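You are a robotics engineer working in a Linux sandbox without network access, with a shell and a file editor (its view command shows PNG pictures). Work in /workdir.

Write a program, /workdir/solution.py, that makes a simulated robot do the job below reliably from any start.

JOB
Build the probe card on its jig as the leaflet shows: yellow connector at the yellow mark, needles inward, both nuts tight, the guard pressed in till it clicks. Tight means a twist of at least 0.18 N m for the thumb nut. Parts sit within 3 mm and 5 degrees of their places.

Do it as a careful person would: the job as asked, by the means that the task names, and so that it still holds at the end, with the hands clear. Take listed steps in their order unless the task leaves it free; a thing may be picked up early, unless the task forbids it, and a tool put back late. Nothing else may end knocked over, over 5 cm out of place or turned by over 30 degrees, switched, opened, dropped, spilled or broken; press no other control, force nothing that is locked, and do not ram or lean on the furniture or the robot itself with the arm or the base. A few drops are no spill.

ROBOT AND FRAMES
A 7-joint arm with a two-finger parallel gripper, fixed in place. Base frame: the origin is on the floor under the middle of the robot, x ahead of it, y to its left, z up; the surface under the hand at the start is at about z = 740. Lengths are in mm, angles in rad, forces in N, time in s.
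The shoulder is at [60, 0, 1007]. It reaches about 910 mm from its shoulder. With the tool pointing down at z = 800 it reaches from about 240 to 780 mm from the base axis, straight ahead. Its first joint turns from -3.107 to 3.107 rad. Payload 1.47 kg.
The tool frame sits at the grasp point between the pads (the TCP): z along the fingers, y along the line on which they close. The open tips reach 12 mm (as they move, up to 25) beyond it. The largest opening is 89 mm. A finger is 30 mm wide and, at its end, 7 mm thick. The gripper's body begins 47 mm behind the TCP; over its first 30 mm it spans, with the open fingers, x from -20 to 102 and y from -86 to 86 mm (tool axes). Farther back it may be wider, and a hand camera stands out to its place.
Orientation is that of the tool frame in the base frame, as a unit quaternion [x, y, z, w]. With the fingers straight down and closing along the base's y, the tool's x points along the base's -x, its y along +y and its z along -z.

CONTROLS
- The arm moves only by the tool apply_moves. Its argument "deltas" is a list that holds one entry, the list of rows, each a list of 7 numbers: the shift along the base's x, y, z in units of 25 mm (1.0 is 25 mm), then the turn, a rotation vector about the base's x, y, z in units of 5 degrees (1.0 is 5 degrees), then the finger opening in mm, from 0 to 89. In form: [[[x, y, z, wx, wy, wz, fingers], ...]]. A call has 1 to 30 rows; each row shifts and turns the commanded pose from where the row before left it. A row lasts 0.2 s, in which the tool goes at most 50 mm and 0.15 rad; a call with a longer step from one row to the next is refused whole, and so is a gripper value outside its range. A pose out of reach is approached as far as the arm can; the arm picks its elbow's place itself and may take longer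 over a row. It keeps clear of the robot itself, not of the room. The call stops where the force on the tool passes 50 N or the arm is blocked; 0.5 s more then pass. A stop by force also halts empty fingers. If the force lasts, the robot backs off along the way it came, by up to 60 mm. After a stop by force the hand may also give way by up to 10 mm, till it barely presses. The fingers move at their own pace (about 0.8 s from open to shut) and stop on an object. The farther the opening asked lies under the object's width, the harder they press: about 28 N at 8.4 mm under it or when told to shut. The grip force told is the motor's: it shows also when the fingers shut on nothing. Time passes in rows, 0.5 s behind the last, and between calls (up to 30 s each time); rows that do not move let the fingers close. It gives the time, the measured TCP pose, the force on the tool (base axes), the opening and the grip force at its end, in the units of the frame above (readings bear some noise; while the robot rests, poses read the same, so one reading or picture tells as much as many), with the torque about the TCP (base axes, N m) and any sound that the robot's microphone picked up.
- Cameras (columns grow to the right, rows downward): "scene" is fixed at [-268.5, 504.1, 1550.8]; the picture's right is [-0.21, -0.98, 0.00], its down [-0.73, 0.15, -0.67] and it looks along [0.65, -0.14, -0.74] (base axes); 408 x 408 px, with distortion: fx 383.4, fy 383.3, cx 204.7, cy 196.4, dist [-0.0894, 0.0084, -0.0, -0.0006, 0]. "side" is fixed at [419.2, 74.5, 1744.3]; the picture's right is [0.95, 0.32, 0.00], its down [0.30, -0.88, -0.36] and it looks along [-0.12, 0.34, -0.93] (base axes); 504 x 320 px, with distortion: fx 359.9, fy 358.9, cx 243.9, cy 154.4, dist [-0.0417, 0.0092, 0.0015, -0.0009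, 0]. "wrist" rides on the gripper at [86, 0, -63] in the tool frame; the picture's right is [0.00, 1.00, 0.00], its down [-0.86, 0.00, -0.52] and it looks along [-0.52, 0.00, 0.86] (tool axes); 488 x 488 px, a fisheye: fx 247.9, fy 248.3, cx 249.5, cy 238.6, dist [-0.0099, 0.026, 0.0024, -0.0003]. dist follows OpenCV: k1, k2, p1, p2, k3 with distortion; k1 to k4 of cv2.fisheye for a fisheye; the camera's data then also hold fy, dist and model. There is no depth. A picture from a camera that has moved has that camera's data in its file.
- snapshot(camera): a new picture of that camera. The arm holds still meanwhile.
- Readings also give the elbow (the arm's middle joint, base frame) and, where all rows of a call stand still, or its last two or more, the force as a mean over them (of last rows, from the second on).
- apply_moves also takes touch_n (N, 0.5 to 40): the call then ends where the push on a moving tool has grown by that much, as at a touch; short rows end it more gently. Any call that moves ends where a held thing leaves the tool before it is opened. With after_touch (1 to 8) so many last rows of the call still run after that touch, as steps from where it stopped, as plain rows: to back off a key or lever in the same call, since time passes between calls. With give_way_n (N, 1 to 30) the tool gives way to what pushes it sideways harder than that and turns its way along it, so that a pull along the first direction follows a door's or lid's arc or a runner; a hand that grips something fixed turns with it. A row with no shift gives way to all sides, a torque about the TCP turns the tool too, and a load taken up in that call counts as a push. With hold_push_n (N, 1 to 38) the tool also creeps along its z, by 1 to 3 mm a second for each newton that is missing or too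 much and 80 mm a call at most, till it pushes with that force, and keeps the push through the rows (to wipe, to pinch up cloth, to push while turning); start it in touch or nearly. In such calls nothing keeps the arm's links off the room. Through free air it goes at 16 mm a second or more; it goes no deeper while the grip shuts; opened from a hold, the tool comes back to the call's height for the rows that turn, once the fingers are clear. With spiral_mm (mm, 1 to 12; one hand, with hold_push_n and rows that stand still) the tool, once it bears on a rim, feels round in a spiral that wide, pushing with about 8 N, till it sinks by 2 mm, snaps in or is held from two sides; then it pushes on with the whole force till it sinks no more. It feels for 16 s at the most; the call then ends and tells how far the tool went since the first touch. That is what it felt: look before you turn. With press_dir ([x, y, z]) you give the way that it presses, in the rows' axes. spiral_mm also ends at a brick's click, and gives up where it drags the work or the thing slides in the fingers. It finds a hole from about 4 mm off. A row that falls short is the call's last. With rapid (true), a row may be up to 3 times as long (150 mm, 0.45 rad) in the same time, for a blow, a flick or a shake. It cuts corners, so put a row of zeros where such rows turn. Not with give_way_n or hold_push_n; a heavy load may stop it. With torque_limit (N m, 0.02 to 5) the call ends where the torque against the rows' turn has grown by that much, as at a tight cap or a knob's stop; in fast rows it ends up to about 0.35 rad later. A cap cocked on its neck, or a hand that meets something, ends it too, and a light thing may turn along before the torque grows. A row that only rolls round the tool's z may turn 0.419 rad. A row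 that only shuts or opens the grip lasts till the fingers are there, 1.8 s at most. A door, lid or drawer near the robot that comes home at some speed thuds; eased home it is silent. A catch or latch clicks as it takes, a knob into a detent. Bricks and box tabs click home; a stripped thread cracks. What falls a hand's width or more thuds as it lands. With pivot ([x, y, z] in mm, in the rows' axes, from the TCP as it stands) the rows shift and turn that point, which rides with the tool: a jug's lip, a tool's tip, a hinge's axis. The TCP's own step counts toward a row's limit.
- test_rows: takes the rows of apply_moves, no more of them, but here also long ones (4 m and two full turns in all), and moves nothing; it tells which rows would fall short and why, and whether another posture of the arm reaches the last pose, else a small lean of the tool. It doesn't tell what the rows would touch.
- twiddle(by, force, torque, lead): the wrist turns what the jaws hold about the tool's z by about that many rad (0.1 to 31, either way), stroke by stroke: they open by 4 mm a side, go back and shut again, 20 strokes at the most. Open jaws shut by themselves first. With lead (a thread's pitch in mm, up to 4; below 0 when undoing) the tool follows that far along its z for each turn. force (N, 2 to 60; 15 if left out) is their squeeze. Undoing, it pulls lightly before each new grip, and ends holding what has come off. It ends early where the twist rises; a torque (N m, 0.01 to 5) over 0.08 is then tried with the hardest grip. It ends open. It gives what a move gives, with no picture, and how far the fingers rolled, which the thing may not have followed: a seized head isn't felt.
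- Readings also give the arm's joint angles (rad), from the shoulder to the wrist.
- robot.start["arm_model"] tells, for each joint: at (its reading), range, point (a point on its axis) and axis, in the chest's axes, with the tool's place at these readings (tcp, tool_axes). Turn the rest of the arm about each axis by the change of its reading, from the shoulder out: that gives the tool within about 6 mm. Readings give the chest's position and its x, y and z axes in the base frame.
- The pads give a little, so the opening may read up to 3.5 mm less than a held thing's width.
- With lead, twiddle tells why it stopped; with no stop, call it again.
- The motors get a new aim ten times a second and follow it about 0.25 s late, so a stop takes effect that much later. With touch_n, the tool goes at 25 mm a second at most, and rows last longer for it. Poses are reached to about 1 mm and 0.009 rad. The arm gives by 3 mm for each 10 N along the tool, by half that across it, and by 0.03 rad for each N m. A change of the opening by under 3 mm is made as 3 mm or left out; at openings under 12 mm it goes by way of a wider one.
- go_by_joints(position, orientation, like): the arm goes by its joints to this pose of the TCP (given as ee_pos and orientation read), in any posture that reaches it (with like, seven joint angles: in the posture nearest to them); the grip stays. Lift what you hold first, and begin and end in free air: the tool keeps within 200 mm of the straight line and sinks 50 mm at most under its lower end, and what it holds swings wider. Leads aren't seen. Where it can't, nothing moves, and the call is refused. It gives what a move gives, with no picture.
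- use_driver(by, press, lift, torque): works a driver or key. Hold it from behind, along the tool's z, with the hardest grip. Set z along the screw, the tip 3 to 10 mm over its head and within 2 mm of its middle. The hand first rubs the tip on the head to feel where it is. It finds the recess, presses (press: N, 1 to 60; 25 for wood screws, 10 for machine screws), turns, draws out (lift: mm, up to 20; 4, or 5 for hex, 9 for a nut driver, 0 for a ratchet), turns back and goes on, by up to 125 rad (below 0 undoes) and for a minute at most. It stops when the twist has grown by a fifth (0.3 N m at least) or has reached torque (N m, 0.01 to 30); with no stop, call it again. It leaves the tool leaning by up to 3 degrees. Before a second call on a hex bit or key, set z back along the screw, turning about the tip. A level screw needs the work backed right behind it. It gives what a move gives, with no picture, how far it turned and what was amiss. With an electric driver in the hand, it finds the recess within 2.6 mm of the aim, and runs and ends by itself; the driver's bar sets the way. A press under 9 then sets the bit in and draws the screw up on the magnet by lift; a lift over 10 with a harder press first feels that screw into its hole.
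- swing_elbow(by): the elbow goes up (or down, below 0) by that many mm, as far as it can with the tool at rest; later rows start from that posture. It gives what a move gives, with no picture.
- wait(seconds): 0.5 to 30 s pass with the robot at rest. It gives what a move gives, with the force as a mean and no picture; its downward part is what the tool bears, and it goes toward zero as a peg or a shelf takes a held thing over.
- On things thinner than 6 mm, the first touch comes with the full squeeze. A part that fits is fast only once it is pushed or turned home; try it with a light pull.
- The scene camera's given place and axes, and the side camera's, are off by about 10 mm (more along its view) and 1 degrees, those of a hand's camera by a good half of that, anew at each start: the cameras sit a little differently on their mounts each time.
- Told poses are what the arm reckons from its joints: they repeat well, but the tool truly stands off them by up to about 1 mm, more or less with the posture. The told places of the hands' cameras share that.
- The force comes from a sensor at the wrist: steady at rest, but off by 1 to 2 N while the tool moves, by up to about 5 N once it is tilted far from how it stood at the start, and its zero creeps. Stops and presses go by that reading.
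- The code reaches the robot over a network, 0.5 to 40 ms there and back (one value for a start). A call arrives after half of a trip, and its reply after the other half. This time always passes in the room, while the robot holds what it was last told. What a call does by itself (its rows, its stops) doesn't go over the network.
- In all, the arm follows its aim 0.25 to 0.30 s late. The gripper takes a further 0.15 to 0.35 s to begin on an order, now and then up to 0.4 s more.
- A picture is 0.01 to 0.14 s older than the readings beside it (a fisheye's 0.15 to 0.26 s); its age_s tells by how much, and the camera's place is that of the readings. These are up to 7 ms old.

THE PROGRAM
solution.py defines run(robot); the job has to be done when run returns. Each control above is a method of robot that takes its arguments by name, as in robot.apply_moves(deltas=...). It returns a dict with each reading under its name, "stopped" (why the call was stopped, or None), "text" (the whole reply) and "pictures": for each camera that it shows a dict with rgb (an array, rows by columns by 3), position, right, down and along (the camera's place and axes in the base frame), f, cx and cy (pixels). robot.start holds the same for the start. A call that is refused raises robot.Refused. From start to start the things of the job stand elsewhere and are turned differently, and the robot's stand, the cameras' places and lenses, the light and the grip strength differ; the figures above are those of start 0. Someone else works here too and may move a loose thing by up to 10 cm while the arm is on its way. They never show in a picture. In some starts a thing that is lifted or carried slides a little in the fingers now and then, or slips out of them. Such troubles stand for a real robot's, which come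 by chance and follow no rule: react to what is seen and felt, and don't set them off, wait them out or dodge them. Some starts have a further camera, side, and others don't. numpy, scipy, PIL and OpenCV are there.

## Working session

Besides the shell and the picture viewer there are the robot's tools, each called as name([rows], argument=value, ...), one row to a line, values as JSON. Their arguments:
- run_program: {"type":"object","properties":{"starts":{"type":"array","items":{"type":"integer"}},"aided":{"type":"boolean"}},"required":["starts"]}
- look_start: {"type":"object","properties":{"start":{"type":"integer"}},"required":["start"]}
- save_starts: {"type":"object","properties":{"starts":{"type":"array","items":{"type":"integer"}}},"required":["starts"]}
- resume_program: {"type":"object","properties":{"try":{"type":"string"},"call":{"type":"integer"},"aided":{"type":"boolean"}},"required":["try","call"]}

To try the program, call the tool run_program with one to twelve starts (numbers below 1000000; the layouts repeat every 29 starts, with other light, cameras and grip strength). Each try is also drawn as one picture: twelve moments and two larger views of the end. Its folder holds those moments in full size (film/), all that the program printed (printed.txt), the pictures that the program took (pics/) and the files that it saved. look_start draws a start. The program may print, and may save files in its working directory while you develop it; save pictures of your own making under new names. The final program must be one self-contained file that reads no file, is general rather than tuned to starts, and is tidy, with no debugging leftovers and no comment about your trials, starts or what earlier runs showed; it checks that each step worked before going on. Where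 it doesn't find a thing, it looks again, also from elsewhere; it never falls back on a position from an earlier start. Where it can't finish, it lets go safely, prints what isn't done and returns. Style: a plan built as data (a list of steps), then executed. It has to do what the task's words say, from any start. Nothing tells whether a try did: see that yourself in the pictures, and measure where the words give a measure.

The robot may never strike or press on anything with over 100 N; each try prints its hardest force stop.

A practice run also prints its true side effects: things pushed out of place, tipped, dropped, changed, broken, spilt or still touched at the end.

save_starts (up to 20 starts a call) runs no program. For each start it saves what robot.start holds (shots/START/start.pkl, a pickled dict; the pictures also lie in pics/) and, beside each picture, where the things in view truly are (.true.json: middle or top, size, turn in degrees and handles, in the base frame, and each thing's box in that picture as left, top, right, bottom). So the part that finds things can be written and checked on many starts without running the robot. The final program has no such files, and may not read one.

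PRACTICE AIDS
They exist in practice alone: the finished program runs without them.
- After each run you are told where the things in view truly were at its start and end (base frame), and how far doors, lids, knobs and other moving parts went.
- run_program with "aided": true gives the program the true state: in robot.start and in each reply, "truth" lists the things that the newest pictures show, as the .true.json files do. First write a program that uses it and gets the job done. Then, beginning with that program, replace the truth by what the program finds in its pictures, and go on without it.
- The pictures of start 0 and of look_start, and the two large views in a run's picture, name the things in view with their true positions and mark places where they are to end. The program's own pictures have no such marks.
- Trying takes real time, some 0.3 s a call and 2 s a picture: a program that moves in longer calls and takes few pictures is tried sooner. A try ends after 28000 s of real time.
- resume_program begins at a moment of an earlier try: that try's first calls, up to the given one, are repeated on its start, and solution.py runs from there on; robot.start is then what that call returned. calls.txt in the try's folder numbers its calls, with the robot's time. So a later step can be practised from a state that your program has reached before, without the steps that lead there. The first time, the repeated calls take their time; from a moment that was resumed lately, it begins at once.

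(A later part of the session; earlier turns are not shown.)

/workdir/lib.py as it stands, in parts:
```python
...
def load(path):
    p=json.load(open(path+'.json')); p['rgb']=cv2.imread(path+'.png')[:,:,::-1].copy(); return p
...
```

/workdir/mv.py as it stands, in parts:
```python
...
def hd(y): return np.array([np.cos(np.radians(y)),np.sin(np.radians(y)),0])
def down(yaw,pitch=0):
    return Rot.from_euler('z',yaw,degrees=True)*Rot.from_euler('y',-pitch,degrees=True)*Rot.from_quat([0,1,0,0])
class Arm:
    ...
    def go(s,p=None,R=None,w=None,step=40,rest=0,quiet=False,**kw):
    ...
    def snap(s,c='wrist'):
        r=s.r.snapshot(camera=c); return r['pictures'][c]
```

View /workdir/start0/pics/000_scene.png

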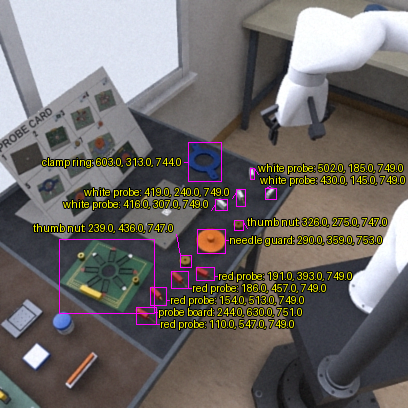

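View /workdir/start0/pics/000_wrist.png

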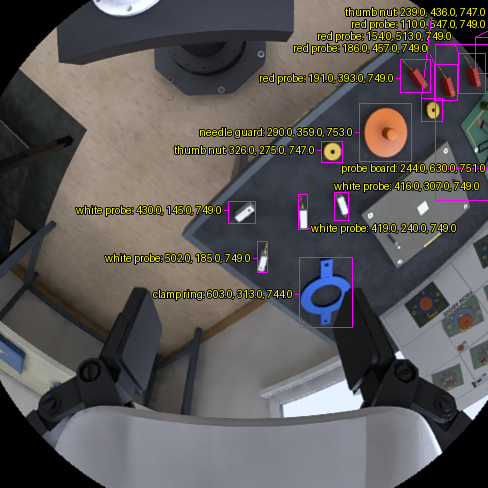

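```bash
cd /workdir; cat ba.py | head -20; cat g2.py g3.py g4.py j1.py sheet.py; ls runs runs/*/ | head -80; cat shots/0/pics/000_wrist.true.json | head -c 2500
```

```text
from lib import *
import glob,sys
from scipy.optimize import least_squares
from scipy.sparse import lil_matrix
def adj(p,x):
    q=dict(p); A=axes(p); q['position']=np.array(p['position'])+A@x[:3]; B=A@Rot.from_rotvec(x[3:6]/100).as_matrix()
    q['right'],q['down'],q['along']=B.T; return q
def run(files,c=(400,450)):
    ps=[load(f) for f in files]; sift=cv2.SIFT_create(contrastThreshold=0.015,enable_precise_upscale=True); F=[]
    for p in ps:
        g=cv2.cvtColor(p['rgb'],cv2.COLOR_RGB2GRAY); m=np.zeros(g.shape,np.uint8); cv2.circle(m,(249,239),262,255,-1); m[395:]=0; m[280:,:170]=0; m[280:,325:]=0
        k,d=sift.detectAndCompute(g,m); uv=np.array([a.pt for a in k]); F.append((uv,d,ray(p,uv)))
    M=[]
    for i in range(len(ps)):
        for j in range(i):
            if np.linalg.norm(np.array(ps[i]['position'])-ps[j]['position'])>300: continue
            for a,b in cv2.BFMatcher().knnMatch(F[i][1],F[j][1],k=2):
                if a.distance<0.7*b.distance:
                    X=tri([(ps[i],F[i][0][a.queryIdx]),(ps[j],F[j][0][a.trainIdx])])
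                    if np.linalg.norm(project(ps[i],X)-F[i][0][a.queryIdx])<6 and 700<X[2]<1100: M.append((i,j,a.queryIdx,a.trainIdx))
from g1 import *
g,cal,C=pickle.load(open('tmp/g1.pkl','rb'))
dz=g['bz']-743
for k in('jz','cz','bz','uz'): g[k]-=dz
cal[:3]+=dz*np.array([0,-.517,.856])
free=[k for k in g if k!='bz']
g,cal,C=fit(M,g,free,V,rngs=(2,1.5),cal=cal,per=True,sig=(.6,.6,.6,.05,.05,.05))
pickle.dump((g,cal,C),open('tmp/g2.pkl','wb'))
g.update(df=0,dfy=0,dcx=0,dcy=0,dk1=0)
g,cal,C=fit(M,g,free+['df','dfy','dcx','dcy','dk1'],V,rngs=(2,1.5,1.5),cal=cal,per=True,sig=(.6,.6,.6,.05,.05,.05))
pickle.dump((g,cal,C),open('tmp/g3.pkl','wb'))
from g1 import *
g0,cal,C=pickle.load(open('tmp/g2.pkl','rb'))
V7={f[-13:-10]:adj(load(f[:-4]),cal) for f in sorted(glob.glob('runs/007_start0/pics/*wrist.png'))[1:]}
Z6=np.zeros(6)
def ring(g):
    z=g['z']; E=[circ(0,0,z,g['ri'],40,-BLUE),circ(0,0,z,g['ro'],20,BLUE,.3,np.pi-.3),circ(0,0,z,g['ro'],20,BLUE,np.pi+.3,2*np.pi-.3)]
    for k in(0,180):
        z=g['za']
        E.append(place(np.vstack([circ(g['hx'],0,z,g['hr'],12,-BLUE),line((54,-g['aw'],z),(g['al'],-g['aw'],z),8,BLUE),line((g['al'],-g['aw'],z),(g['al'],g['aw'],z),6,BLUE),line((g['al'],g['aw'],z),(54,g['aw'],z),8,BLUE)]),0,0,k))
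    return place(np.vstack(E),g['x'],g['y'],g['a'])
g=dict(z=748,za=748,ri=32,ro=52,hx=80,hr=3.7,aw=11,al=91,x=603,y=313,a=11)
W={k:V7[k] for k in('048','050','053')}
g,_,C=fit(ring,g,list(g),W,rngs=(5,3,2))
ims=[draw(C[k],ring(g),2,(60,20,440,400)) for k in W]
def guard(g): return place(np.vstack([circ(0,0,g['z'],g['r'],60,RED),circ(0,0,g['kz'],g['kr'],20,LUM)]),g['x'],g['y'],0)
g=dict(z=750,r=37,kz=766,kr=7.5,x=290,y=359); W={k:V7[k] for k in('075','077','080','085')}
g,_,C=fit(guard,g,list(g),W,rngs=(5,3,2)); ims+=[draw(C[k],guard(g),4,(150,120,340,310)) for k in list(W)[1:]]
save('tmp/a.png',np.vstack([np.hstack(ims[:3]),np.hstack(ims[3:])]))
def nut(g): return place(np.vstack([circ(0,0,g['z'],g['r'],30,YEL),circ(0,0,g['z'],g['hr'],12,-LUM)]),g['x'],g['y'],0)
g=dict(z=755,r=12.5,hr=3,x=326,y=275); W={k:V7[k] for k in('066','068','071')}
g,_,C=fit(nut,g,list(g),W,rngs=(5,3,2)); ims=[draw(C[k],nut(g),5,(190,150,310,270)) for k in W]
def probe(g): return place(np.vstack([rect(-g['l'],g['l'],-g['w'],g['w'],g['z'],8,LUM),circ(g['dx'],0,g['z'],g['dr'],10,YEL)]),g['x'],g['y'],g['a'])
g=dict(z=758,l=15,w=5,dx=9,dr=2.5,x=430.4,y=241.6,a=8); W={k:V7[k] for k in('057','059','062')}
g,_,C=fit(probe,g,list(g),W,rngs=(4,3,2)); ims+=[draw(C[k],probe(g),5,(190,150,310,270)) for k in W]
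save('tmp/b.png',np.vstack([np.hstack(ims[:3]),np.hstack(ims[3:])]))
from g1 import *
import geo
g0,cal,C=pickle.load(open('tmp/g2.pkl','rb'))
# view dependent pocket silhouettes
def fitv(model,g,free,views,rngs=(3,2,1.5)):
    g=dict(g); x=np.array([g[k] for k in free],float)
    for rng in rngs:
        G0={**g,**dict(zip(free,x))}; ms=[measure(p,model(G0,p),rng) for p in views]
        def res(x):
            G={**g,**dict(zip(free,x))}
            return np.concatenate([np.sum((project(p,model(G,p)[ok,:3])-m[ok])*n[ok],1) for p,(ok,m,n) in zip(views,ms)])
        r=least_squares(res,x,loss='cauchy',f_scale=.3,max_nfev=12); x=r.x
    g.update(zip(free,x)); print({k:round(float(g[k]),2) for k in free},len(r.fun),np.median(np.abs(r.fun)).round(3)); return g
W=np.array([-.5,1,0])
def pockets(g,p):
    E=[]
    for k in range(8):
        for a,b,s in((g['lo'],g['wo'],-1),(g['li'],g['wi'],1)):
            e=place(place(rect(g['r']-a,g['r']+a,-b,b,743,5,W*s,trim=.25),0,0,22.5+45*k+g['da']),g0['bx'],g0['by'],g0['ba'])
            n=np.c_[-e[:,4],e[:,3]]*s; facing=np.sum((p['position'][:2]-e[:,:2])*n,1)>0; e[:,2]=np.where(facing,743+g['z0'],743+g['h']); E.append(e)
    return np.vstack(E)
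B=[C[k] for k in('005058','005061','005063','005066','005068','005070','005073','005075','005077')]
g=fitv(pockets,dict(lo=17.6,wo=7.6,li=15.6,wi=5.6,r=43,h=5.5,z0=0,da=0),['lo','wo','li','wi','r','h','da'],B)
conn=lambda g,p:place(rect(-g['w'],g['w'],g['y0'],g['y1'],g['z'],8,YEL),g0['bx'],g0['by'],g0['ba'])
g=fitv(conn,dict(w=28,y0=66,y1=77,z=761),['w','y0','y1','z'],B,(5,3,2))
stud=lambda g,p:place(np.vstack([circ(s*g['x']+g['dx'],g['y'],g['z'],g['r'],12,LUM) for s in(-1,1)]),g0['jx'],g0['jy'],g0['ja'])
J=[C[k] for k in('005007','005042','005044','005047','005049','005052','005054')]
g=fitv(stud,dict(x=80,dx=0,y=0,z=794,r=2.5),['x','dx','y','z','r'],J,(6,3,2))
ims=[]
for p in J[1:]:
    for s in (-1,1):
        c=place(line((s*80,0,780),(0,0,0),1,LUM,trim=0),g0['jx'],g0['jy'],g0['ja'])[0,:3]; u=project(p,c).astype(int)
        if 30<u[0]<458 and 30<u[1]<300: ims.append(draw(p,stud(g,p),5,(u[0]-30,u[1]-30,u[0]+30,u[1]+30)))
V7={f[-13:-10]:adj(load(f[:-4]),cal) for f in sorted(glob.glob('runs/007_start0/pics/*wrist.png'))[1:]}
def needle(g,p): return place(np.vstack([line((-15,0,740+g['z0']),(-g['x1'],0,740+g['z1']),12,np.array([1,0,-1.]),ridge=1),line((-g['x1'],0,740+g['z1']),(-38,0,740+g['z2']),4,np.array([1,0,-1.]),ridge=1,trim=.25)]),428.98,242.01,7.84,.46)
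Pp=[V7[k] for k in('057','059','062')]
g=fitv(needle,dict(z0=13,x1=35,z1=6,z2=1),['z0','z1','z2'],Pp,(6,3,2))
ims2=[draw(p,needle(g,p),5,(190,130,310,250)) for p in Pp]
save('tmp/a.png',np.vstack([np.hstack((ims+ims)[:6]),np.hstack(ims2)]))
nut=lambda g,p:place(np.vstack([circ(0,0,g['z'],g['r'],30,YEL),circ(0,0,g['hz'],g['hr'],12,-LUM)]),g['x'],g['y'],0)
fitv(nut,dict(z=755,hz=755,r=12.5,hr=3,x=324.3,y=274.4),['z','hz','r','hr','x','y'],[V7[k] for k in('066','068','071')])
from lib import *
from truth import *
def top(p,c,z,half,res):
    n=int(2*half/res); g=(np.arange(n)-(n-1)/2)*res; U,V=np.meshgrid(g,g)
    P=np.stack([c[0]+U,c[1]+V,np.full_like(U,z)],-1); uv=project(p,P).astype(np.float32)
    uv[((P-p['position'])@np.array(p['along']))<0.45*np.linalg.norm(P-p['position'],axis=-1)]=-9
    return cv2.remap(p['rgb'].astype(np.float32),uv[...,0],uv[...,1],cv2.INTER_LINEAR),P
def findjig(p):
    res=4; im,P=top(p,(60,0),754,1000,res); L=np.log(im.mean(2)+12); Y=np.clip((np.minimum(im[...,0],im[...,1])-im[...,2])/(im.mean(2)+12),0,1)
    chip=L-cv2.blur(L,(15,15))
    g=np.arange(-37,38)*res; U,V=np.meshgrid(g,g); best=[]
    for a in range(0,360,6):
        c,s=np.cos(np.radians(a)),np.sin(np.radians(a)); x=c*U+s*V; y=-s*U+c*V
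        d=np.maximum(np.abs(x)-100,np.abs(y-7)-80); T=(d<0)*1.+((np.abs(x)<10)&(np.abs(y)<10))*1.5; m=(d<18).astype(np.float32)
        T=(T-T[m>0].mean())*m; T/=np.linalg.norm(T); m/=m.sum(); f=lambda I,K:cv2.filter2D(I,-1,K.astype(np.float32))
        var=np.maximum(f(L*L,m)-f(L,m)**2,0)+.003; sc=f(L,T)/np.sqrt(var*(m>0).sum())
        mk=((np.abs(x)<30)&(np.abs(y-84)<5))*1.; ins=(d<-12)*1.; sc=sc+np.minimum(f(Y,mk/mk.sum()-ins/ins.sum()),.2)+np.minimum(cv2.blur(chip,(3,3)),.4)*.5
        i=np.unravel_index(sc.argmax(),sc.shape); best.append((sc[i],*P[i][:2],a))
    return np.array(max(best))
if __name__=='__main__':
  for i in range(29):
    s=pickle.load(open(f'shots/{i}/start.pkl','rb'))['pictures']; r=[findjig(s[c]) for c in s]
    m=np.median(r,0); print(i,*r,'dist',int(np.hypot(m[1]-60,m[2])),'az',int(np.degrees(np.arctan2(m[2],m[1]-60))))
import sys,cv2,numpy as np,glob,os
# usage: sheet.py out cols scale rot files...
out,cols,sc,rot=sys.argv[1],int(sys.argv[2]),float(sys.argv[3]),int(sys.argv[4]); ims=[]
for f in sys.argv[5:]:
    im=cv2.imread(f)
    if rot: im=im[::-1,::-1]
    im=cv2.resize(im,None,fx=sc,fy=sc,interpolation=cv2.INTER_CUBIC if sc>1 else cv2.INTER_AREA)
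    cv2.putText(im,os.path.basename(f)[:-4],(4,16),0,0.5,(0,255,255),1); ims.append(im)
h=max(i.shape[0] for i in ims); w=max(i.shape[1] for i in ims)
ims=[np.pad(i,((0,h-i.shape[0]),(0,w-i.shape[1]),(0,0))) for i in ims]
while len(ims)%cols: ims.append(ims[0]*0)
cv2.imwrite(out,np.vstack([np.hstack(ims[i:i+cols]) for i in range(0,len(ims),cols)]))
runs:
002_start1
004_start0
005_start0
006_start0
007_start0

runs/002_start1/:
pics

runs/004_start0/:
calls.txt
film
film.png
pics
printed.txt
solution.py

runs/005_start0/:
calls.txt
film
film.png
pics
printed.txt
solution.py

runs/006_start0/:
calls.txt
film
film.png
pics
printed.txt
solution.py

runs/007_start0/:
calls.txt
film
film.png
pics
printed.txt
solution.py
{"time_s": 0.0, "things": [{"name": "probe board", "centre": [244.0, 630.0, 751.0], "size": [184.0, 146.0, 21.0], "yaw": 54.0, "tilt": 0, "foot_top_z": [740.0, 761.0], "box": [435, 44, 539, 200]}, {"name": "red probe", "centre": [186.0, 457.0, 749.0], "size": [53.0, 10.0, 18.0], "yaw": 35.0, "tilt": 0, "foot_top_z": [740.0, 758.0], "box": [434, 64, 457, 100]}, {"name": "white probe", "centre": [416.0, 307.0, 749.0], "size": [53.0, 10.0, 18.0], "yaw": -152.0, "tilt": 0, "foot_top_z": [740.0, 758.0], "box": [334, 192, 348, 220]}, {"name": "red probe", "centre": [191.0, 393.0, 749.0], "size": [53.0, 10.0, 18.0], "yaw": 49.0, "tilt": 0, "foot_top_z": [740.0, 758.0], "box": [400, 59, 430, 92]}, {"name": "white probe", "centre": [430.0, 145.0, 749.0], "size": [53.0, 10.0, 18.0], "yaw": 131.0, "tilt": 0, "foot_top_z": [740.0, 758.0], "box": [228, 201, 255, 223]}, {"name": "red probe", "centre": [154.0, 513.0, 749.0], "size": [53.0, 10.0, 18.0], "yaw": 33.0, "tilt": 0, "foot_top_z": [740.0, 758.0], "box": [458, 53, 485, 93]}, {"name": "white probe", "centre": [419.0, 240.0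, 749.0], "size": [53.0, 10.0, 18.0], "yaw": 8.0, "tilt": 0, "foot_top_z": [740.0, 758.0], "box": [298, 194, 307, 229]}, {"name": "red probe", "centre": [110.0, 547.0, 749.0], "size": [53.0, 10.0, 18.0], "yaw": 48.0, "tilt": 0, "foot_top_z": [740.0, 758.0], "box": [475, 37, 502, 73]}, {"name": "white probe", "centre": [502.0, 185.0, 749.0], "size": [53.0, 10.0, 18.0], "yaw": -11.0, "tilt": 0, "foot_top_z": [740.0, 758.0], "box": [257, 241, 267, 272]}, {"name": "clamp ring", "centre": [603.0, 313.0, 744.0], "size": [182.0, 104.0, 9.0], "yaw": -169.0, "tilt": 0, "foot_top_z": [740.0, 749.0], "box": [299, 257, 352, 327]}, {"name": "thumb nut", "centre": [239.0, 436.0, 747.0], "size": [26.0, 26.0, 15.0], "yaw": 79.0, "tilt": 0, "foot_top_z": [740.0, 755.0], "box": [421, 98, 442, 121]}, {"name": "thumb nut", "centre": [326.0, 275.0, 747.0], "size": [26.0, 26.0, 15.0], "yaw": 169.0, "tilt": 0, "foot_top_z": [740.0, 755.0], "box": [321, 141, 342, 162]}, {"name": "needle guard", "centre": [290.0, 359.0, 753.0], "size": [74.0, 74.0, 26.0], "yaw": 116.0, "tilt": 0, "foot_top_z": [740.0, 766.0], "box": [359, 103, 411, 161]}]}
```

```bash
cd /workdir; cat g1.py; ls runs/005_start0/pics runs/007_start0/pics | grep png | tr '\n' ' '; python3 sheet.py tmp/s.png 4 0.9 1 runs/005_start0/pics/007_wrist.png runs/005_start0/pics/044_wrist.png runs/005_start0/pics/058_wrist.png runs/005_start0/pics/070_wrist.png runs/007_start0/pics/048_wrist.png runs/007_start0/pics/057_wrist.png runs/007_start0/pics/066_wrist.png runs/007_start0/pics/075_wrist.png
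```

```text
from geo import *
V={f[5:8]+f[-13:-10]:load(f[:-4]) for f in sorted(glob.glob('runs/005_start0/pics/*wrist.png'))[3:-4]}
def jig(g):
    E=[rect(-g['jw'],g['jw'],-g['jd0'],g['jd1'],g['jz'],25,LUM),rect(-g['c'],g['c'],-g['c'],g['c'],g['cz'],6,LUM,trim=.15),rect(-g['mw'],g['mw'],g['m0'],g['m1'],g['jz'],6,YEL,trim=.3)]
    for sx in(-1,1):
        for y in(-g['sy0'],g['sy1']): E.append(circ(sx*g['sx'],y,g['jz']+.2,g['sr'],12,LUM))
    return place(np.vstack(E),g['jx'],g['jy'],g['ja'])
def board(g):
    z=g['bz']
    E=[rect(-g['bw'],g['bw'],-g['bd0'],g['bd1'],z,25,GREEN),circ(0,0,z,g['hr'],24,-GREEN)]
    for k in range(8):
        a=np.radians(22.5+45*k); E.append(circ(g['dR']*np.cos(a),g['dR']*np.sin(a),z+.1,g['dr'],8,RED if k%2==0 else LUM,a-1.6,a+1.6))
    for s in(-1,1):
        E+=[circ(s*g['ux'],0,g['uz'],g['ur'],16,np.array([1,0,0.])),circ(s*g['ux'],0,g['uz'],g['ui'],12,-LUM)]
    return place(np.vstack(E),g['bx'],g['by'],g['ba'])
g=dict(jw=98,jd0=72,jd1=86,jz=756,c=10,cz=757,mw=30,m0=81,m1=85.5,sx=87,sy0=60,sy1=74,sr=4.5,jx=402,jy=460,ja=-44.6,
  bz=743,bw=92,bd0=67,bd1=79,hr=17.5,dR=66,dr=4.5,ux=79,uz=761,ur=7,ui=3.7,bx=248.5,by=625.5,ba=54)
M=lambda g:np.vstack([jig(g),board(g)])
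if __name__=='__main__':
    g,cal,C=fit(M,g,['jx','jy','ja','jz','bx','by','ba'],V,rngs=(10,8,5),cal=np.array([.8,2,-6,-.4,.57,-.1]))
    g,cal,C=fit(M,g,list(g),V,rngs=(5,3,2),cal=cal)
    g,cal,C=fit(M,g,list(g),V,rngs=(2,1.5),cal=cal,per=True)
    pickle.dump((g,cal,C),open('tmp/g1.pkl','wb'))
    save('tmp/a.png',np.hstack([draw(C[k],M(g),2,(0,0,488,400)) for k in ('005042','005068')]))
000_scene.png 000_side.png 000_wrist.png 002_wrist.png 004_wrist.png 007_wrist.png 042_wrist.png 044_wrist.png 047_wrist.png 049_wrist.png 052_wrist.png 054_wrist.png 058_wrist.png 061_wrist.png 063_wrist.png 066_wrist.png 068_wrist.png 070_wrist.png 073_wrist.png 075_wrist.png 077_wrist.png 082_wrist.png 084_wrist.png 087_wrist.png 089_wrist.png 091_wrist.png 000_scene.png 000_side.png 000_wrist.png 048_wrist.png 050_wrist.png 053_wrist.png 057_wrist.png 059_wrist.png 062_wrist.png 066_wrist.png 068_wrist.png 071_wrist.png 075_wrist.png 077_wrist.png 080_wrist.png 085_wrist.png 089_wrist.png 
```

View /workdir/tmp/s.png

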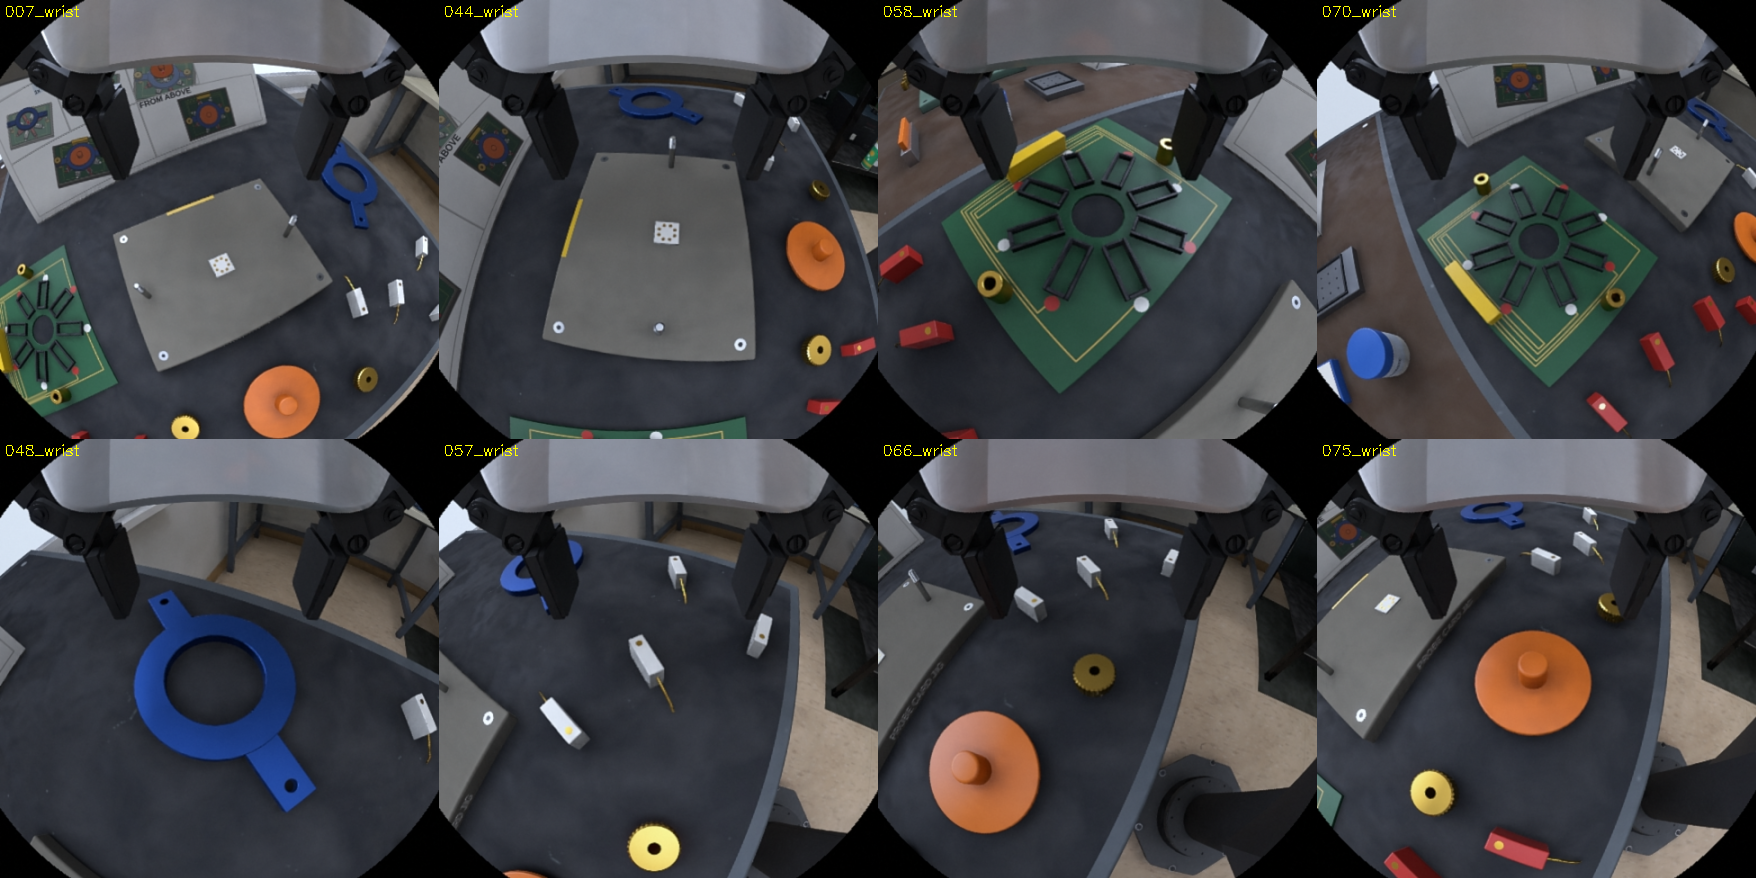

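```bash
cd /workdir; cat > t1.py <<'EOF'

def truth(a,cam='scene'):
    r=a.r.snapshot(camera=cam); return r['truth']
def show(a,name,cam='scene'):
    T=truth(a,cam); T=T['things'] if isinstance(T,dict) else T
    for t in T:
        if name in t['name']: print('   T',{k:v for k,v in t.items() if k not in('box',)})
J=np.array([400.5,459.7,0.]); JA=-44.9
def jig(x,y,z): return J+hd(JA)*x+hd(JA+90)*y+Z*z
def run(robot):
    a=Arm(robot)
    B=np.array([249.7,625.9,0.]); P=B-80*hd(54)
    a.go(P+Z*880,down(-36),w=24)
    a.go(P+Z*800,rest=3); a.snap()
    a.go(P+Z*770,step=10,rest=2)
    a.go(w=0); a.go(rest=3); a.snap()
    a.go(P+Z*790,step=5,rest=4); show(a,'board','wrist'); a.snap('scene'); a.snap('side')
    a.go(P+Z*850,step=10,rest=4); show(a,'board','wrist')
    Q=jig(-80,0,0)
    a.go(Q+Z*850,down(JA-90),step=15,rest=4); show(a,'board','wrist')
    a.go(Q+Z*830,step=10,rest=4); show(a,'board','wrist'); a.snap('scene')
    a.go(Q+Z*780,step=3,touch_n=4); a.go(rest=3); show(a,'board','wrist')
EOF
cat mv.py t1.py > solution.py
```

```text
(no output)
```

run_program(starts=[0], aided=true)

```text
start 0: the program ran to its end; ended at 24 s after 21 calls; force stops 0; side effects: probe board is still touched; picture: runs/008_start0/film.png
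truly, at the start (base frame, mm): probe board middle [244.0, 630.0, 751.0], turned 54.0 degrees; red probe middle [186.0, 457.0, 749.0], turned 35.0 degrees; white probe middle [416.0, 307.0, 749.0], turned -152.0 degrees; red probe middle [191.0, 393.0, 749.0], turned 49.0 degrees; white probe middle [430.0, 145.0, 749.0], turned 131.0 degrees; red probe middle [154.0, 513.0, 749.0], turned 33.0 degrees; white probe middle [419.0, 240.0, 749.0], turned 8.0 degrees; red probe middle [110.0, 547.0, 749.0], turned 48.0 degrees; white probe middle [502.0, 185.0, 749.0], turned -11.0 degrees; clamp ring middle [603.0, 313.0, 744.0], turned -169.0 degrees; thumb nut middle [239.0, 436.0, 747.0], turned 79.0 degrees; thumb nut middle [326.0, 275.0, 747.0], turned 169.0 degrees; needle guard middle [290.0, 359.0, 753.0], turned 116.0 degrees
truly, at the end (base frame, mm): probe board middle [410.0, 466.0, 803.0], turned -44.0 degrees; red probe middle [186.0, 457.0, 749.0], turned 35.0 degrees; white probe middle [416.0, 307.0, 749.0], turned -152.0 degrees; red probe middle [191.0, 393.0, 749.0], turned 49.0 degrees; white probe middle [430.0, 145.0, 749.0], turned 131.0 degrees; red probe middle [154.0, 513.0, 749.0], turned 33.0 degrees; white probe middle [419.0, 240.0, 749.0], turned 8.0 degrees; red probe middle [110.0, 547.0, 749.0], turned 48.0 degrees; white probe middle [502.0, 185.0, 749.0], turned -11.0 degrees; clamp ring middle [603.0, 313.0, 744.0], turned -169.0 degrees; thumb nut middle [239.0, 436.0, 747.0], turned 79.0 degrees; thumb nut middle [326.0, 275.0, 747.0], turned 169.0 degrees; needle guard middle [290.0, 359.0, 753.0], turned 116.0 degrees; probe card leaflet middle [588.0, 676.0, 873.0], turned -39.0 degrees; paste pot middle [120.0, 728.0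, 758.0], turned -45.0 degrees; vacuum nest middle [155.0, 827.0, 746.0], turned -45.0 degrees
1.213] {'mean force': [0.18, -0.03, -1.7], "joints allow a turn about the tool's z of": [3.665, -2.443]}
   T {'name': 'probe board', 'centre': [244.0, 632.0, 771.0], 'size': [184.0, 146.0, 21.0], 'yaw': 54.0, 'tilt': 0, 'foot_top_z': [759.0, 782.0]}
go [202.68 561.18 850.  ] -> [201.8 561.5 850.1] rot err [ 0.22 -0.07  0.25] w 14.9 28.0 F [0.2, -0.1, -1.9] [-0.12, 0.08, -0.01] q [1.358, 0.489, -0.042, 1.728, 0.026, 0.929, -1.203] {'mean force': [0.16, -0.06, -1.87], "joints allow a turn about the tool's z of": [4.363, -2.443]}
   T {'name': 'probe board', 'centre': [244.0, 632.0, 830.0], 'size': [184.0, 146.0, 21.0], 'yaw': 54.0, 'tilt': 0, 'foot_top_z': [819.0, 841.0]}
go [343.83 516.17 850.  ] -> [344.  516.1 850.4] rot err [ 0.04 -0.11 -0.08] w 14.9 28.0 F [0.1, 0.1, -1.5] [0.06, 0.12, 0.0] q [1.377, 0.548, -0.374, 1.677, 0.234, 0.962, 0.131] {'mean force': [0.08, 0.08, -1.73], "joints allow a turn about the tool's z of": [3.316, -3.84]}
   T {'name': 'probe board', 'centre': [410.0, 466.0, 831.0], 'size': [184.0, 146.0, 21.0], 'yaw': -44.0, 'tilt': 0, 'foot_top_z': [819.0, 842.0]}
go [343.83 516.17 830.  ] -> [344.2 515.8 830.6] rot err [ 0.04 -0.11 -0.08] w 14.9 27.8 F [0.3, 0.0, -1.7] [0.07, 0.16, -0.01] q [1.396, 0.583, -0.394, 1.691, 0.269, 0.923, 0.108] {'mean force': [0.46, 0.05, -1.69], "joints allow a turn about the tool's z of": [3.316, -3.84]}
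   T {'name': 'probe board', 'centre': [410.0, 466.0, 811.0], 'size': [184.0, 146.0, 21.0], 'yaw': -44.0, 'tilt': 0, 'foot_top_z': [799.0, 822.0]}
STOP stopped in row 5: the force on the tool changed by as much as was asked; the commanded pose now lies on the row's line, as far along as the tool got
go [343.83 516.17 780.  ] -> [344.5 516.5 822.3] rot err [ 0.21  0.09 -0.08] w 14.9 28.0 F [0.3, -0.2, 0.2] [-0.03, 0.0, 0.06] q [1.393, 0.599, -0.387, 1.691, 0.271, 0.908, 0.108] {"joints allow a turn about the tool's z of": [3.316, -3.84], 'stopped in row 5': "the force on the tool changed by as much as was asked; the commanded pose now lies on the row's line, as far along as the tool got"}
go [344.5 516.5 822.3] -> [344.5 516.5 822.3] rot err [ 0.21  0.09 -0.08] w 14.9 27.9 F [0.3, 0.2, 0.0] [-0.05, -0.02, 0.05] q [1.393, 0.599, -0.387, 1.691, 0.271, 0.908, 0.108] {'mean force': [0.35, -0.05, 0.12], "joints allow a turn about the tool's z of": [3.316, -3.84]}
   T {'name': 'probe board', 'centre': [410.0, 466.0, 803.0], 'size': [184.0, 146.0, 21.0], 'yaw': -44.0, 'tilt': 0, 'foot_top_z': [792.0, 814.0]}
```

```bash
cd /workdir; cut -c1-260 runs/008_start0/printed.txt | head -12; ls runs/008_start0/pics/*.png; python3 sheet.py tmp/s.png 4 1 1 $(ls runs/008_start0/pics/*wrist.png | tail -n +2)
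```

```text
go [202.68 561.18 880.  ] -> [202.9 561.1 881.3] rot err [-0.14 -0.07 -0.25] w 23.5 0.0 F [0.1, 0.0, -0.2] [0.0, 0.02, 0.0] q [1.365, 0.445, -0.052, 1.702, 0.028, 0.995, -1.215] {"joints allow a turn about the tool's z of": [4.538, -2.443]}
go [202.68 561.18 800.  ] -> [202.3 561.2 800.8] rot err [-0.14 -0.07 -0.25] w 23.5 0.1 F [0.1, -0.2, 0.1] [0.01, 0.01, 0.0] q [1.349, 0.562, -0.03, 1.766, 0.023, 0.812, -1.211] {'mean force': [0.17, 0.0, -0.14], "joints allow a turn about the tool's z of": [3
go [202.68 561.18 770.  ] -> [202.7 561.1 770.5] rot err [-0.04 -0.11 -0.25] w 23.5 0.0 F [0.0, -0.1, 0.0] [0.01, 0.0, 0.01] q [1.34, 0.62, -0.023, 1.773, 0.021, 0.747, -1.21] {'mean force': [0.09, 0.11, -0.12], "joints allow a turn about the tool's z of": [3.
go [202.68 561.18 770.  ] -> [202.7 561.1 770.4] rot err [-0.04 -0.11  0.25] w 14.9 28.1 F [-0.2, -0.6, 0.5] [-0.06, -0.04, -0.01] q [1.342, 0.62, -0.023, 1.773, 0.021, 0.749, -1.201] {'mean force': [0.0, -0.02, 0.04], "joints allow a turn about the tool's z o
go [202.68 561.18 770.  ] -> [202.7 561.1 770.5] rot err [-0.04 -0.11  0.25] w 14.9 27.4 F [0.0, -0.1, -0.1] [-0.03, -0.05, -0.03] q [1.342, 0.62, -0.023, 1.773, 0.023, 0.749, -1.201] {'mean force': [0.03, -0.03, 0.18], "joints allow a turn about the tool's z 
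go [202.68 561.18 790.  ] -> [202.2 561.8 790.6] rot err [ 0.22 -0.07  0.25] w 14.9 27.9 F [0.2, 0.1, -1.8] [-0.13, 0.08, 0.0] q [1.367, 0.585, -0.051, 1.763, 0.042, 0.798, -1.213] {'mean force': [0.18, -0.03, -1.7], "joints allow a turn about the tool's z of"
   T {'name': 'probe board', 'centre': [244.0, 632.0, 771.0], 'size': [184.0, 146.0, 21.0], 'yaw': 54.0, 'tilt': 0, 'foot_top_z': [759.0, 782.0]}
go [202.68 561.18 850.  ] -> [201.8 561.5 850.1] rot err [ 0.22 -0.07  0.25] w 14.9 28.0 F [0.2, -0.1, -1.9] [-0.12, 0.08, -0.01] q [1.358, 0.489, -0.042, 1.728, 0.026, 0.929, -1.203] {'mean force': [0.16, -0.06, -1.87], "joints allow a turn about the tool's z
   T {'name': 'probe board', 'centre': [244.0, 632.0, 830.0], 'size': [184.0, 146.0, 21.0], 'yaw': 54.0, 'tilt': 0, 'foot_top_z': [819.0, 841.0]}
go [343.83 516.17 850.  ] -> [344.  516.1 850.4] rot err [ 0.04 -0.11 -0.08] w 14.9 28.0 F [0.1, 0.1, -1.5] [0.06, 0.12, 0.0] q [1.377, 0.548, -0.374, 1.677, 0.234, 0.962, 0.131] {'mean force': [0.08, 0.08, -1.73], "joints allow a turn about the tool's z of": 
   T {'name': 'probe board', 'centre': [410.0, 466.0, 831.0], 'size': [184.0, 146.0, 21.0], 'yaw': -44.0, 'tilt': 0, 'foot_top_z': [819.0, 842.0]}
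go [343.83 516.17 830.  ] -> [344.2 515.8 830.6] rot err [ 0.04 -0.11 -0.08] w 14.9 27.8 F [0.3, 0.0, -1.7] [0.07, 0.16, -0.01] q [1.396, 0.583, -0.394, 1.691, 0.269, 0.923, 0.108] {'mean force': [0.46, 0.05, -1.69], "joints allow a turn about the tool's z of"
runs/008_start0/pics/000_scene.png
runs/008_start0/pics/000_side.png
runs/008_start0/pics/000_wrist.png
runs/008_start0/pics/004_wrist.png
runs/008_start0/pics/008_wrist.png
runs/008_start0/pics/011_wrist.png
runs/008_start0/pics/012_scene.png
runs/008_start0/pics/013_side.png
runs/008_start0/pics/015_wrist.png
runs/008_start0/pics/018_wrist.png
runs/008_start0/pics/020_wrist.png
runs/008_start0/pics/021_scene.png
runs/008_start0/pics/024_wrist.png
```

View /workdir/tmp/s.png

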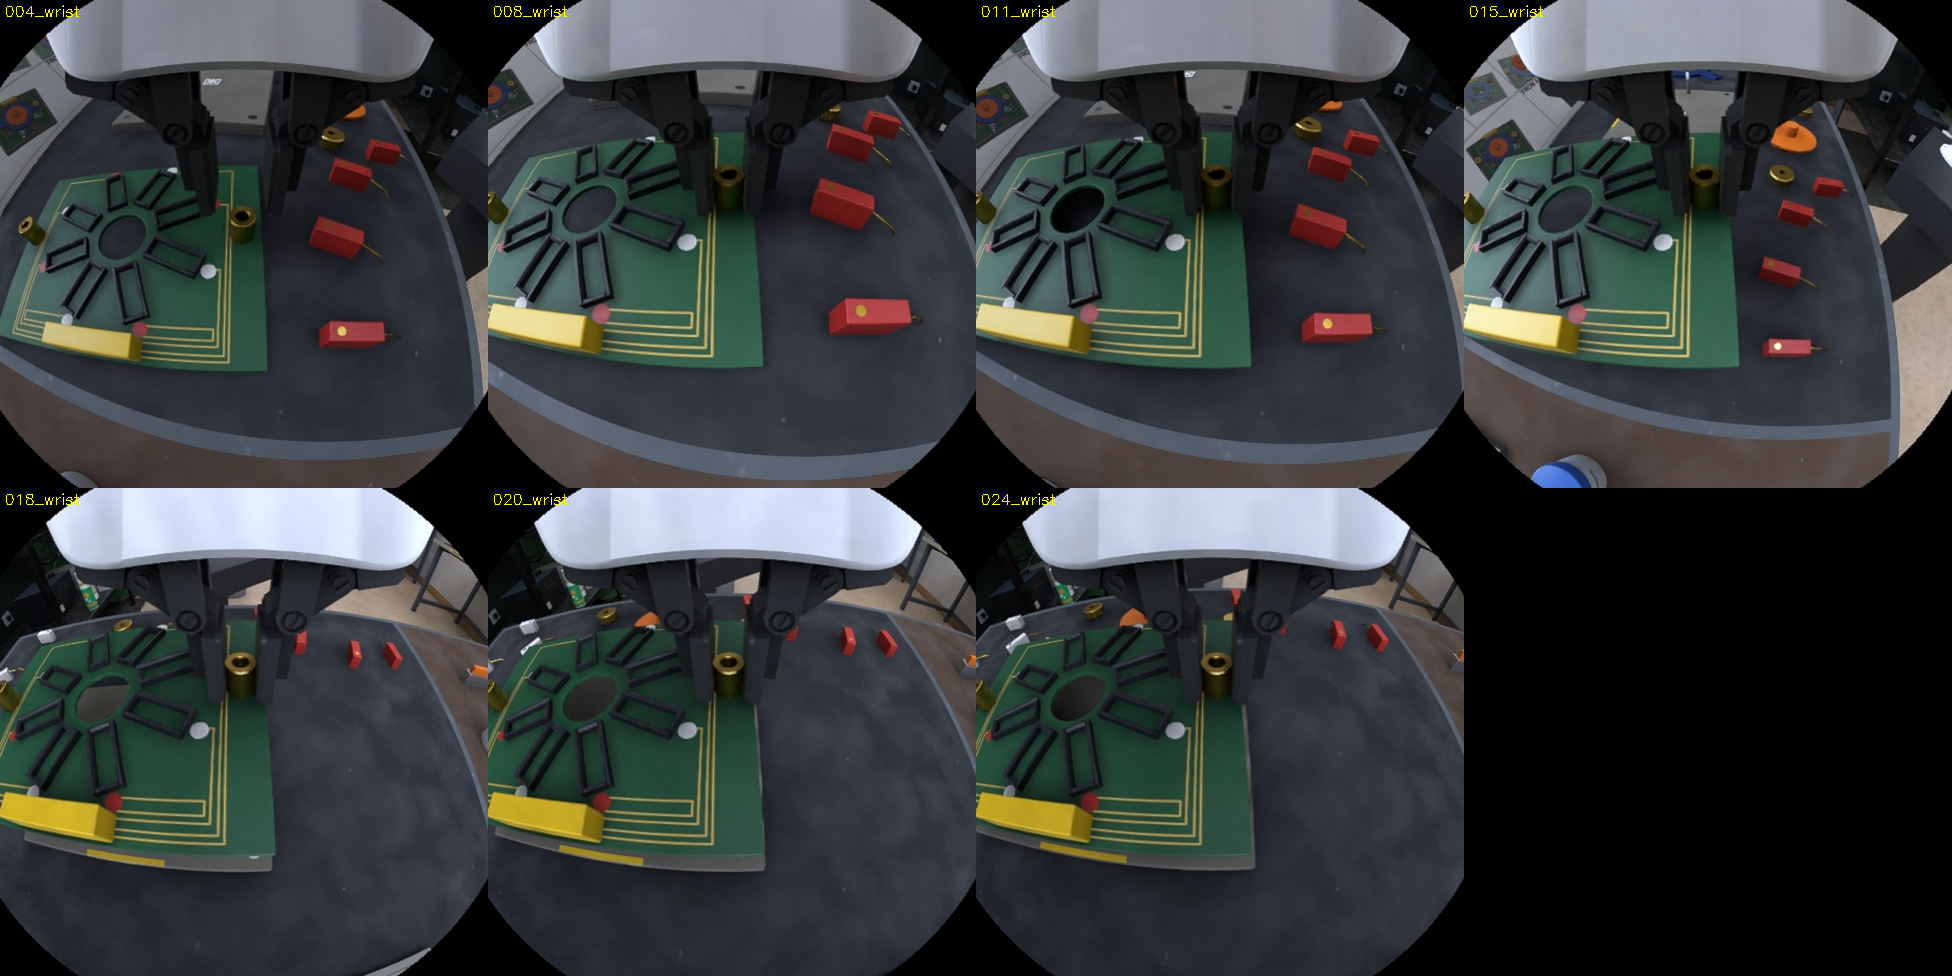

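```bash
cd /workdir; python3 - <<'EOF'
import pickle,numpy as np
np.set_printoptions(precision=2,suppress=True,linewidth=200)
for i in range(0,40,3):
    s=pickle.load(open(f'shots/{i}/start.pkl','rb'))
    print(i,s['ee_pos'],s['orientation'],s['chest position'],s['joint angles'],list(s['pictures']),s['width'])
print(s['arm_model']); print({k:v for k,v in s['pictures']['wrist'].items() if k!='rgb'})
EOF
python3 sheet.py tmp/s.png 6 0.65 1 $(for i in 1 2 3 5 8 11 13 16 19 22 24 27 28 31 33 35 37 39; do echo shots/$i/pics/000_wrist.png; done)
```

```text
0 [352.3, 158.4, 1018.3] [-0.003, 1.0, -0.002, -0.001] [0.1, -0.0, 1007.0] [1.047, -0.559, -0.443, 2.351, -0.239, 1.314, -2.419] ['scene', 'wrist', 'side'] 88.8
3 [414.5, 18.9, 1046.8] [-0.001, 1.0, 0.001, 0.001] [-0.1, -0.4, 1006.8] [1.354, -0.85, -0.888, 2.175, -0.621, 1.585, -2.48] ['scene', 'wrist', 'side'] 88.8
6 [475.8, 66.3, 1002.1] [0.0, 1.0, 0.0, 0.0] [0.2, 0.0, 1007.1] [1.587, -0.628, -1.161, 2.1, -0.583, 1.363, -2.498] ['scene', 'wrist', 'side'] 88.9
9 [348.3, 384.2, 1084.3] [0.0, 1.0, 0.0, 0.001] [0.0, 0.1, 1007.2] [0.883, 0.007, 0.045, 1.696, -0.002, 1.438, -2.215] ['scene', 'wrist', 'side'] 88.8
12 [80.7, 457.4, 1079.7] [0.0, 1.0, 0.0, 0.0] [-0.0, 0.0, 1007.0] [1.503, -0.072, 0.023, 1.798, 0.002, 1.415, -1.616] ['scene', 'wrist', 'side'] 88.7
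15 [246.0, 417.0, 1099.8] [0.0, 1.0, 0.001, 0.0] [-0.1, 0.2, 1007.0] [1.147, -0.07, 0.003, 1.738, 0.002, 1.471, -1.99] ['scene', 'wrist', 'side'] 88.7
18 [358.3, 34.3, 1106.4] [0.0, 1.0, 0.0, 0.001] [0.2, 0.2, 1006.9] [1.178, -0.834, -0.627, 2.142, -0.454, 1.712, -2.485] ['scene', 'wrist', 'side'] 88.8
21 [272.0, 292.4, 1047.5] [0.0, 1.0, 0.002, 0.0] [0.0, -0.0, 1006.9] [0.935, -0.403, 0.007, 2.206, 0.003, 1.337, -2.201] ['scene', 'wrist', 'side'] 88.8
24 [418.8, 54.1, 1087.3] [0.0, 1.0, 0.0, 0.0] [0.0, 0.1, 1007.0] [1.44, -0.757, -0.859, 2.04, -0.548, 1.644, -2.443] ['scene', 'wrist', 'side'] 88.8
27 [54.8, 383.1, 1000.8] [-0.001, 1.0, 0.0, 0.0] [-0.0, -0.0, 1007.0] [1.567, -0.311, 0.016, 2.26, 0.005, 1.194, -1.562] ['scene', 'wrist', 'side'] 88.8
30 [388.5, -50.6, 1096.0] [0.0, 1.0, 0.0, -0.001] [-0.0, 0.2, 1007.2] [1.127, -0.862, -0.775, 2.086, -0.565, 1.724, -2.677] ['scene', 'wrist', 'side'] 88.8
33 [398.2, 230.8, 1057.6] [0.0, 1.0, 0.0, 0.0] [-0.2, -0.0, 1007.0] [0.874, -0.246, -0.243, 2.03, -0.059, 1.351, -2.491] ['scene', 'wrist', 'side'] 88.9
36 [532.2, -41.9, 1016.9] [-0.001, 1.0, 0.0, 0.001] [0.1, -0.1, 1006.9] [-1.892, -0.841, 1.319, 1.85, 0.808, 1.566, 2.445] ['scene', 'wrist', 'side'] 88.8
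39 [257.4, 399.6, 1005.3] [-0.001, 1.0, 0.0, 0.0] [-0.0, -0.0, 1007.0] [1.087, -0.103, 0.024, 2.044, 0.003, 1.201, -2.033] ['scene', 'wrist', 'side'] 88.8
{'at': [1.08647, -0.1021, 0.02426, 2.04361, 0.00279, 1.20009, -2.03331], 'range': [[-3.05433, 3.05433], [-2.02458, 2.05949], [-3.05433, 3.05433], [-0.05236, 3.15905], [-3.05433, 3.05433], [-1.65806, 3.10669], [-3.05433, 3.05433]], 'point': [[60.0, 0.0, 0.0], [60.0, 0.0, 0.0], [46.1, -26.4, 291.5], [69.3, 20.4, 296.8], [223.6, 331.5, 245.0], [223.6, 331.5, 245.0], [257.4, 399.5, 148.0]], 'axis': [[0.0, 0.0, 1.0], [-0.885, 0.4656, 0.0], [-0.0475, -0.0902, 0.9948], [-0.896, 0.4441, -0.0025], [0.4147, 0.8347, -0.3623], [-0.8955, 0.445, 0.0002], [-0.0002, 0.0, -1.0]], 'slides': [False, False, False, False, False, False, False], 'tcp': [257.4, 399.5, -1.8], 'tool_axes': [[-1.0, -0.0012, 0.0002], [-0.0012, 1.0, 0.0], [-0.0002, 0.0, -1.0]]}
{'position': array([ 171.6,  399.9, 1068.8]), 'right': array([-0.,  1., -0.]), 'down': array([0.86, 0.  , 0.52]), 'along': array([ 0.52, -0.  , -0.86]), 'f': 247.9, 'cx': 249.5, 'cy': 238.6, 'fy': 248.3, 'dist': array([-0.01,  0.03,  0.  , -0.  ]), 'model': 'fisheye', 'age_s': 0.243}
```

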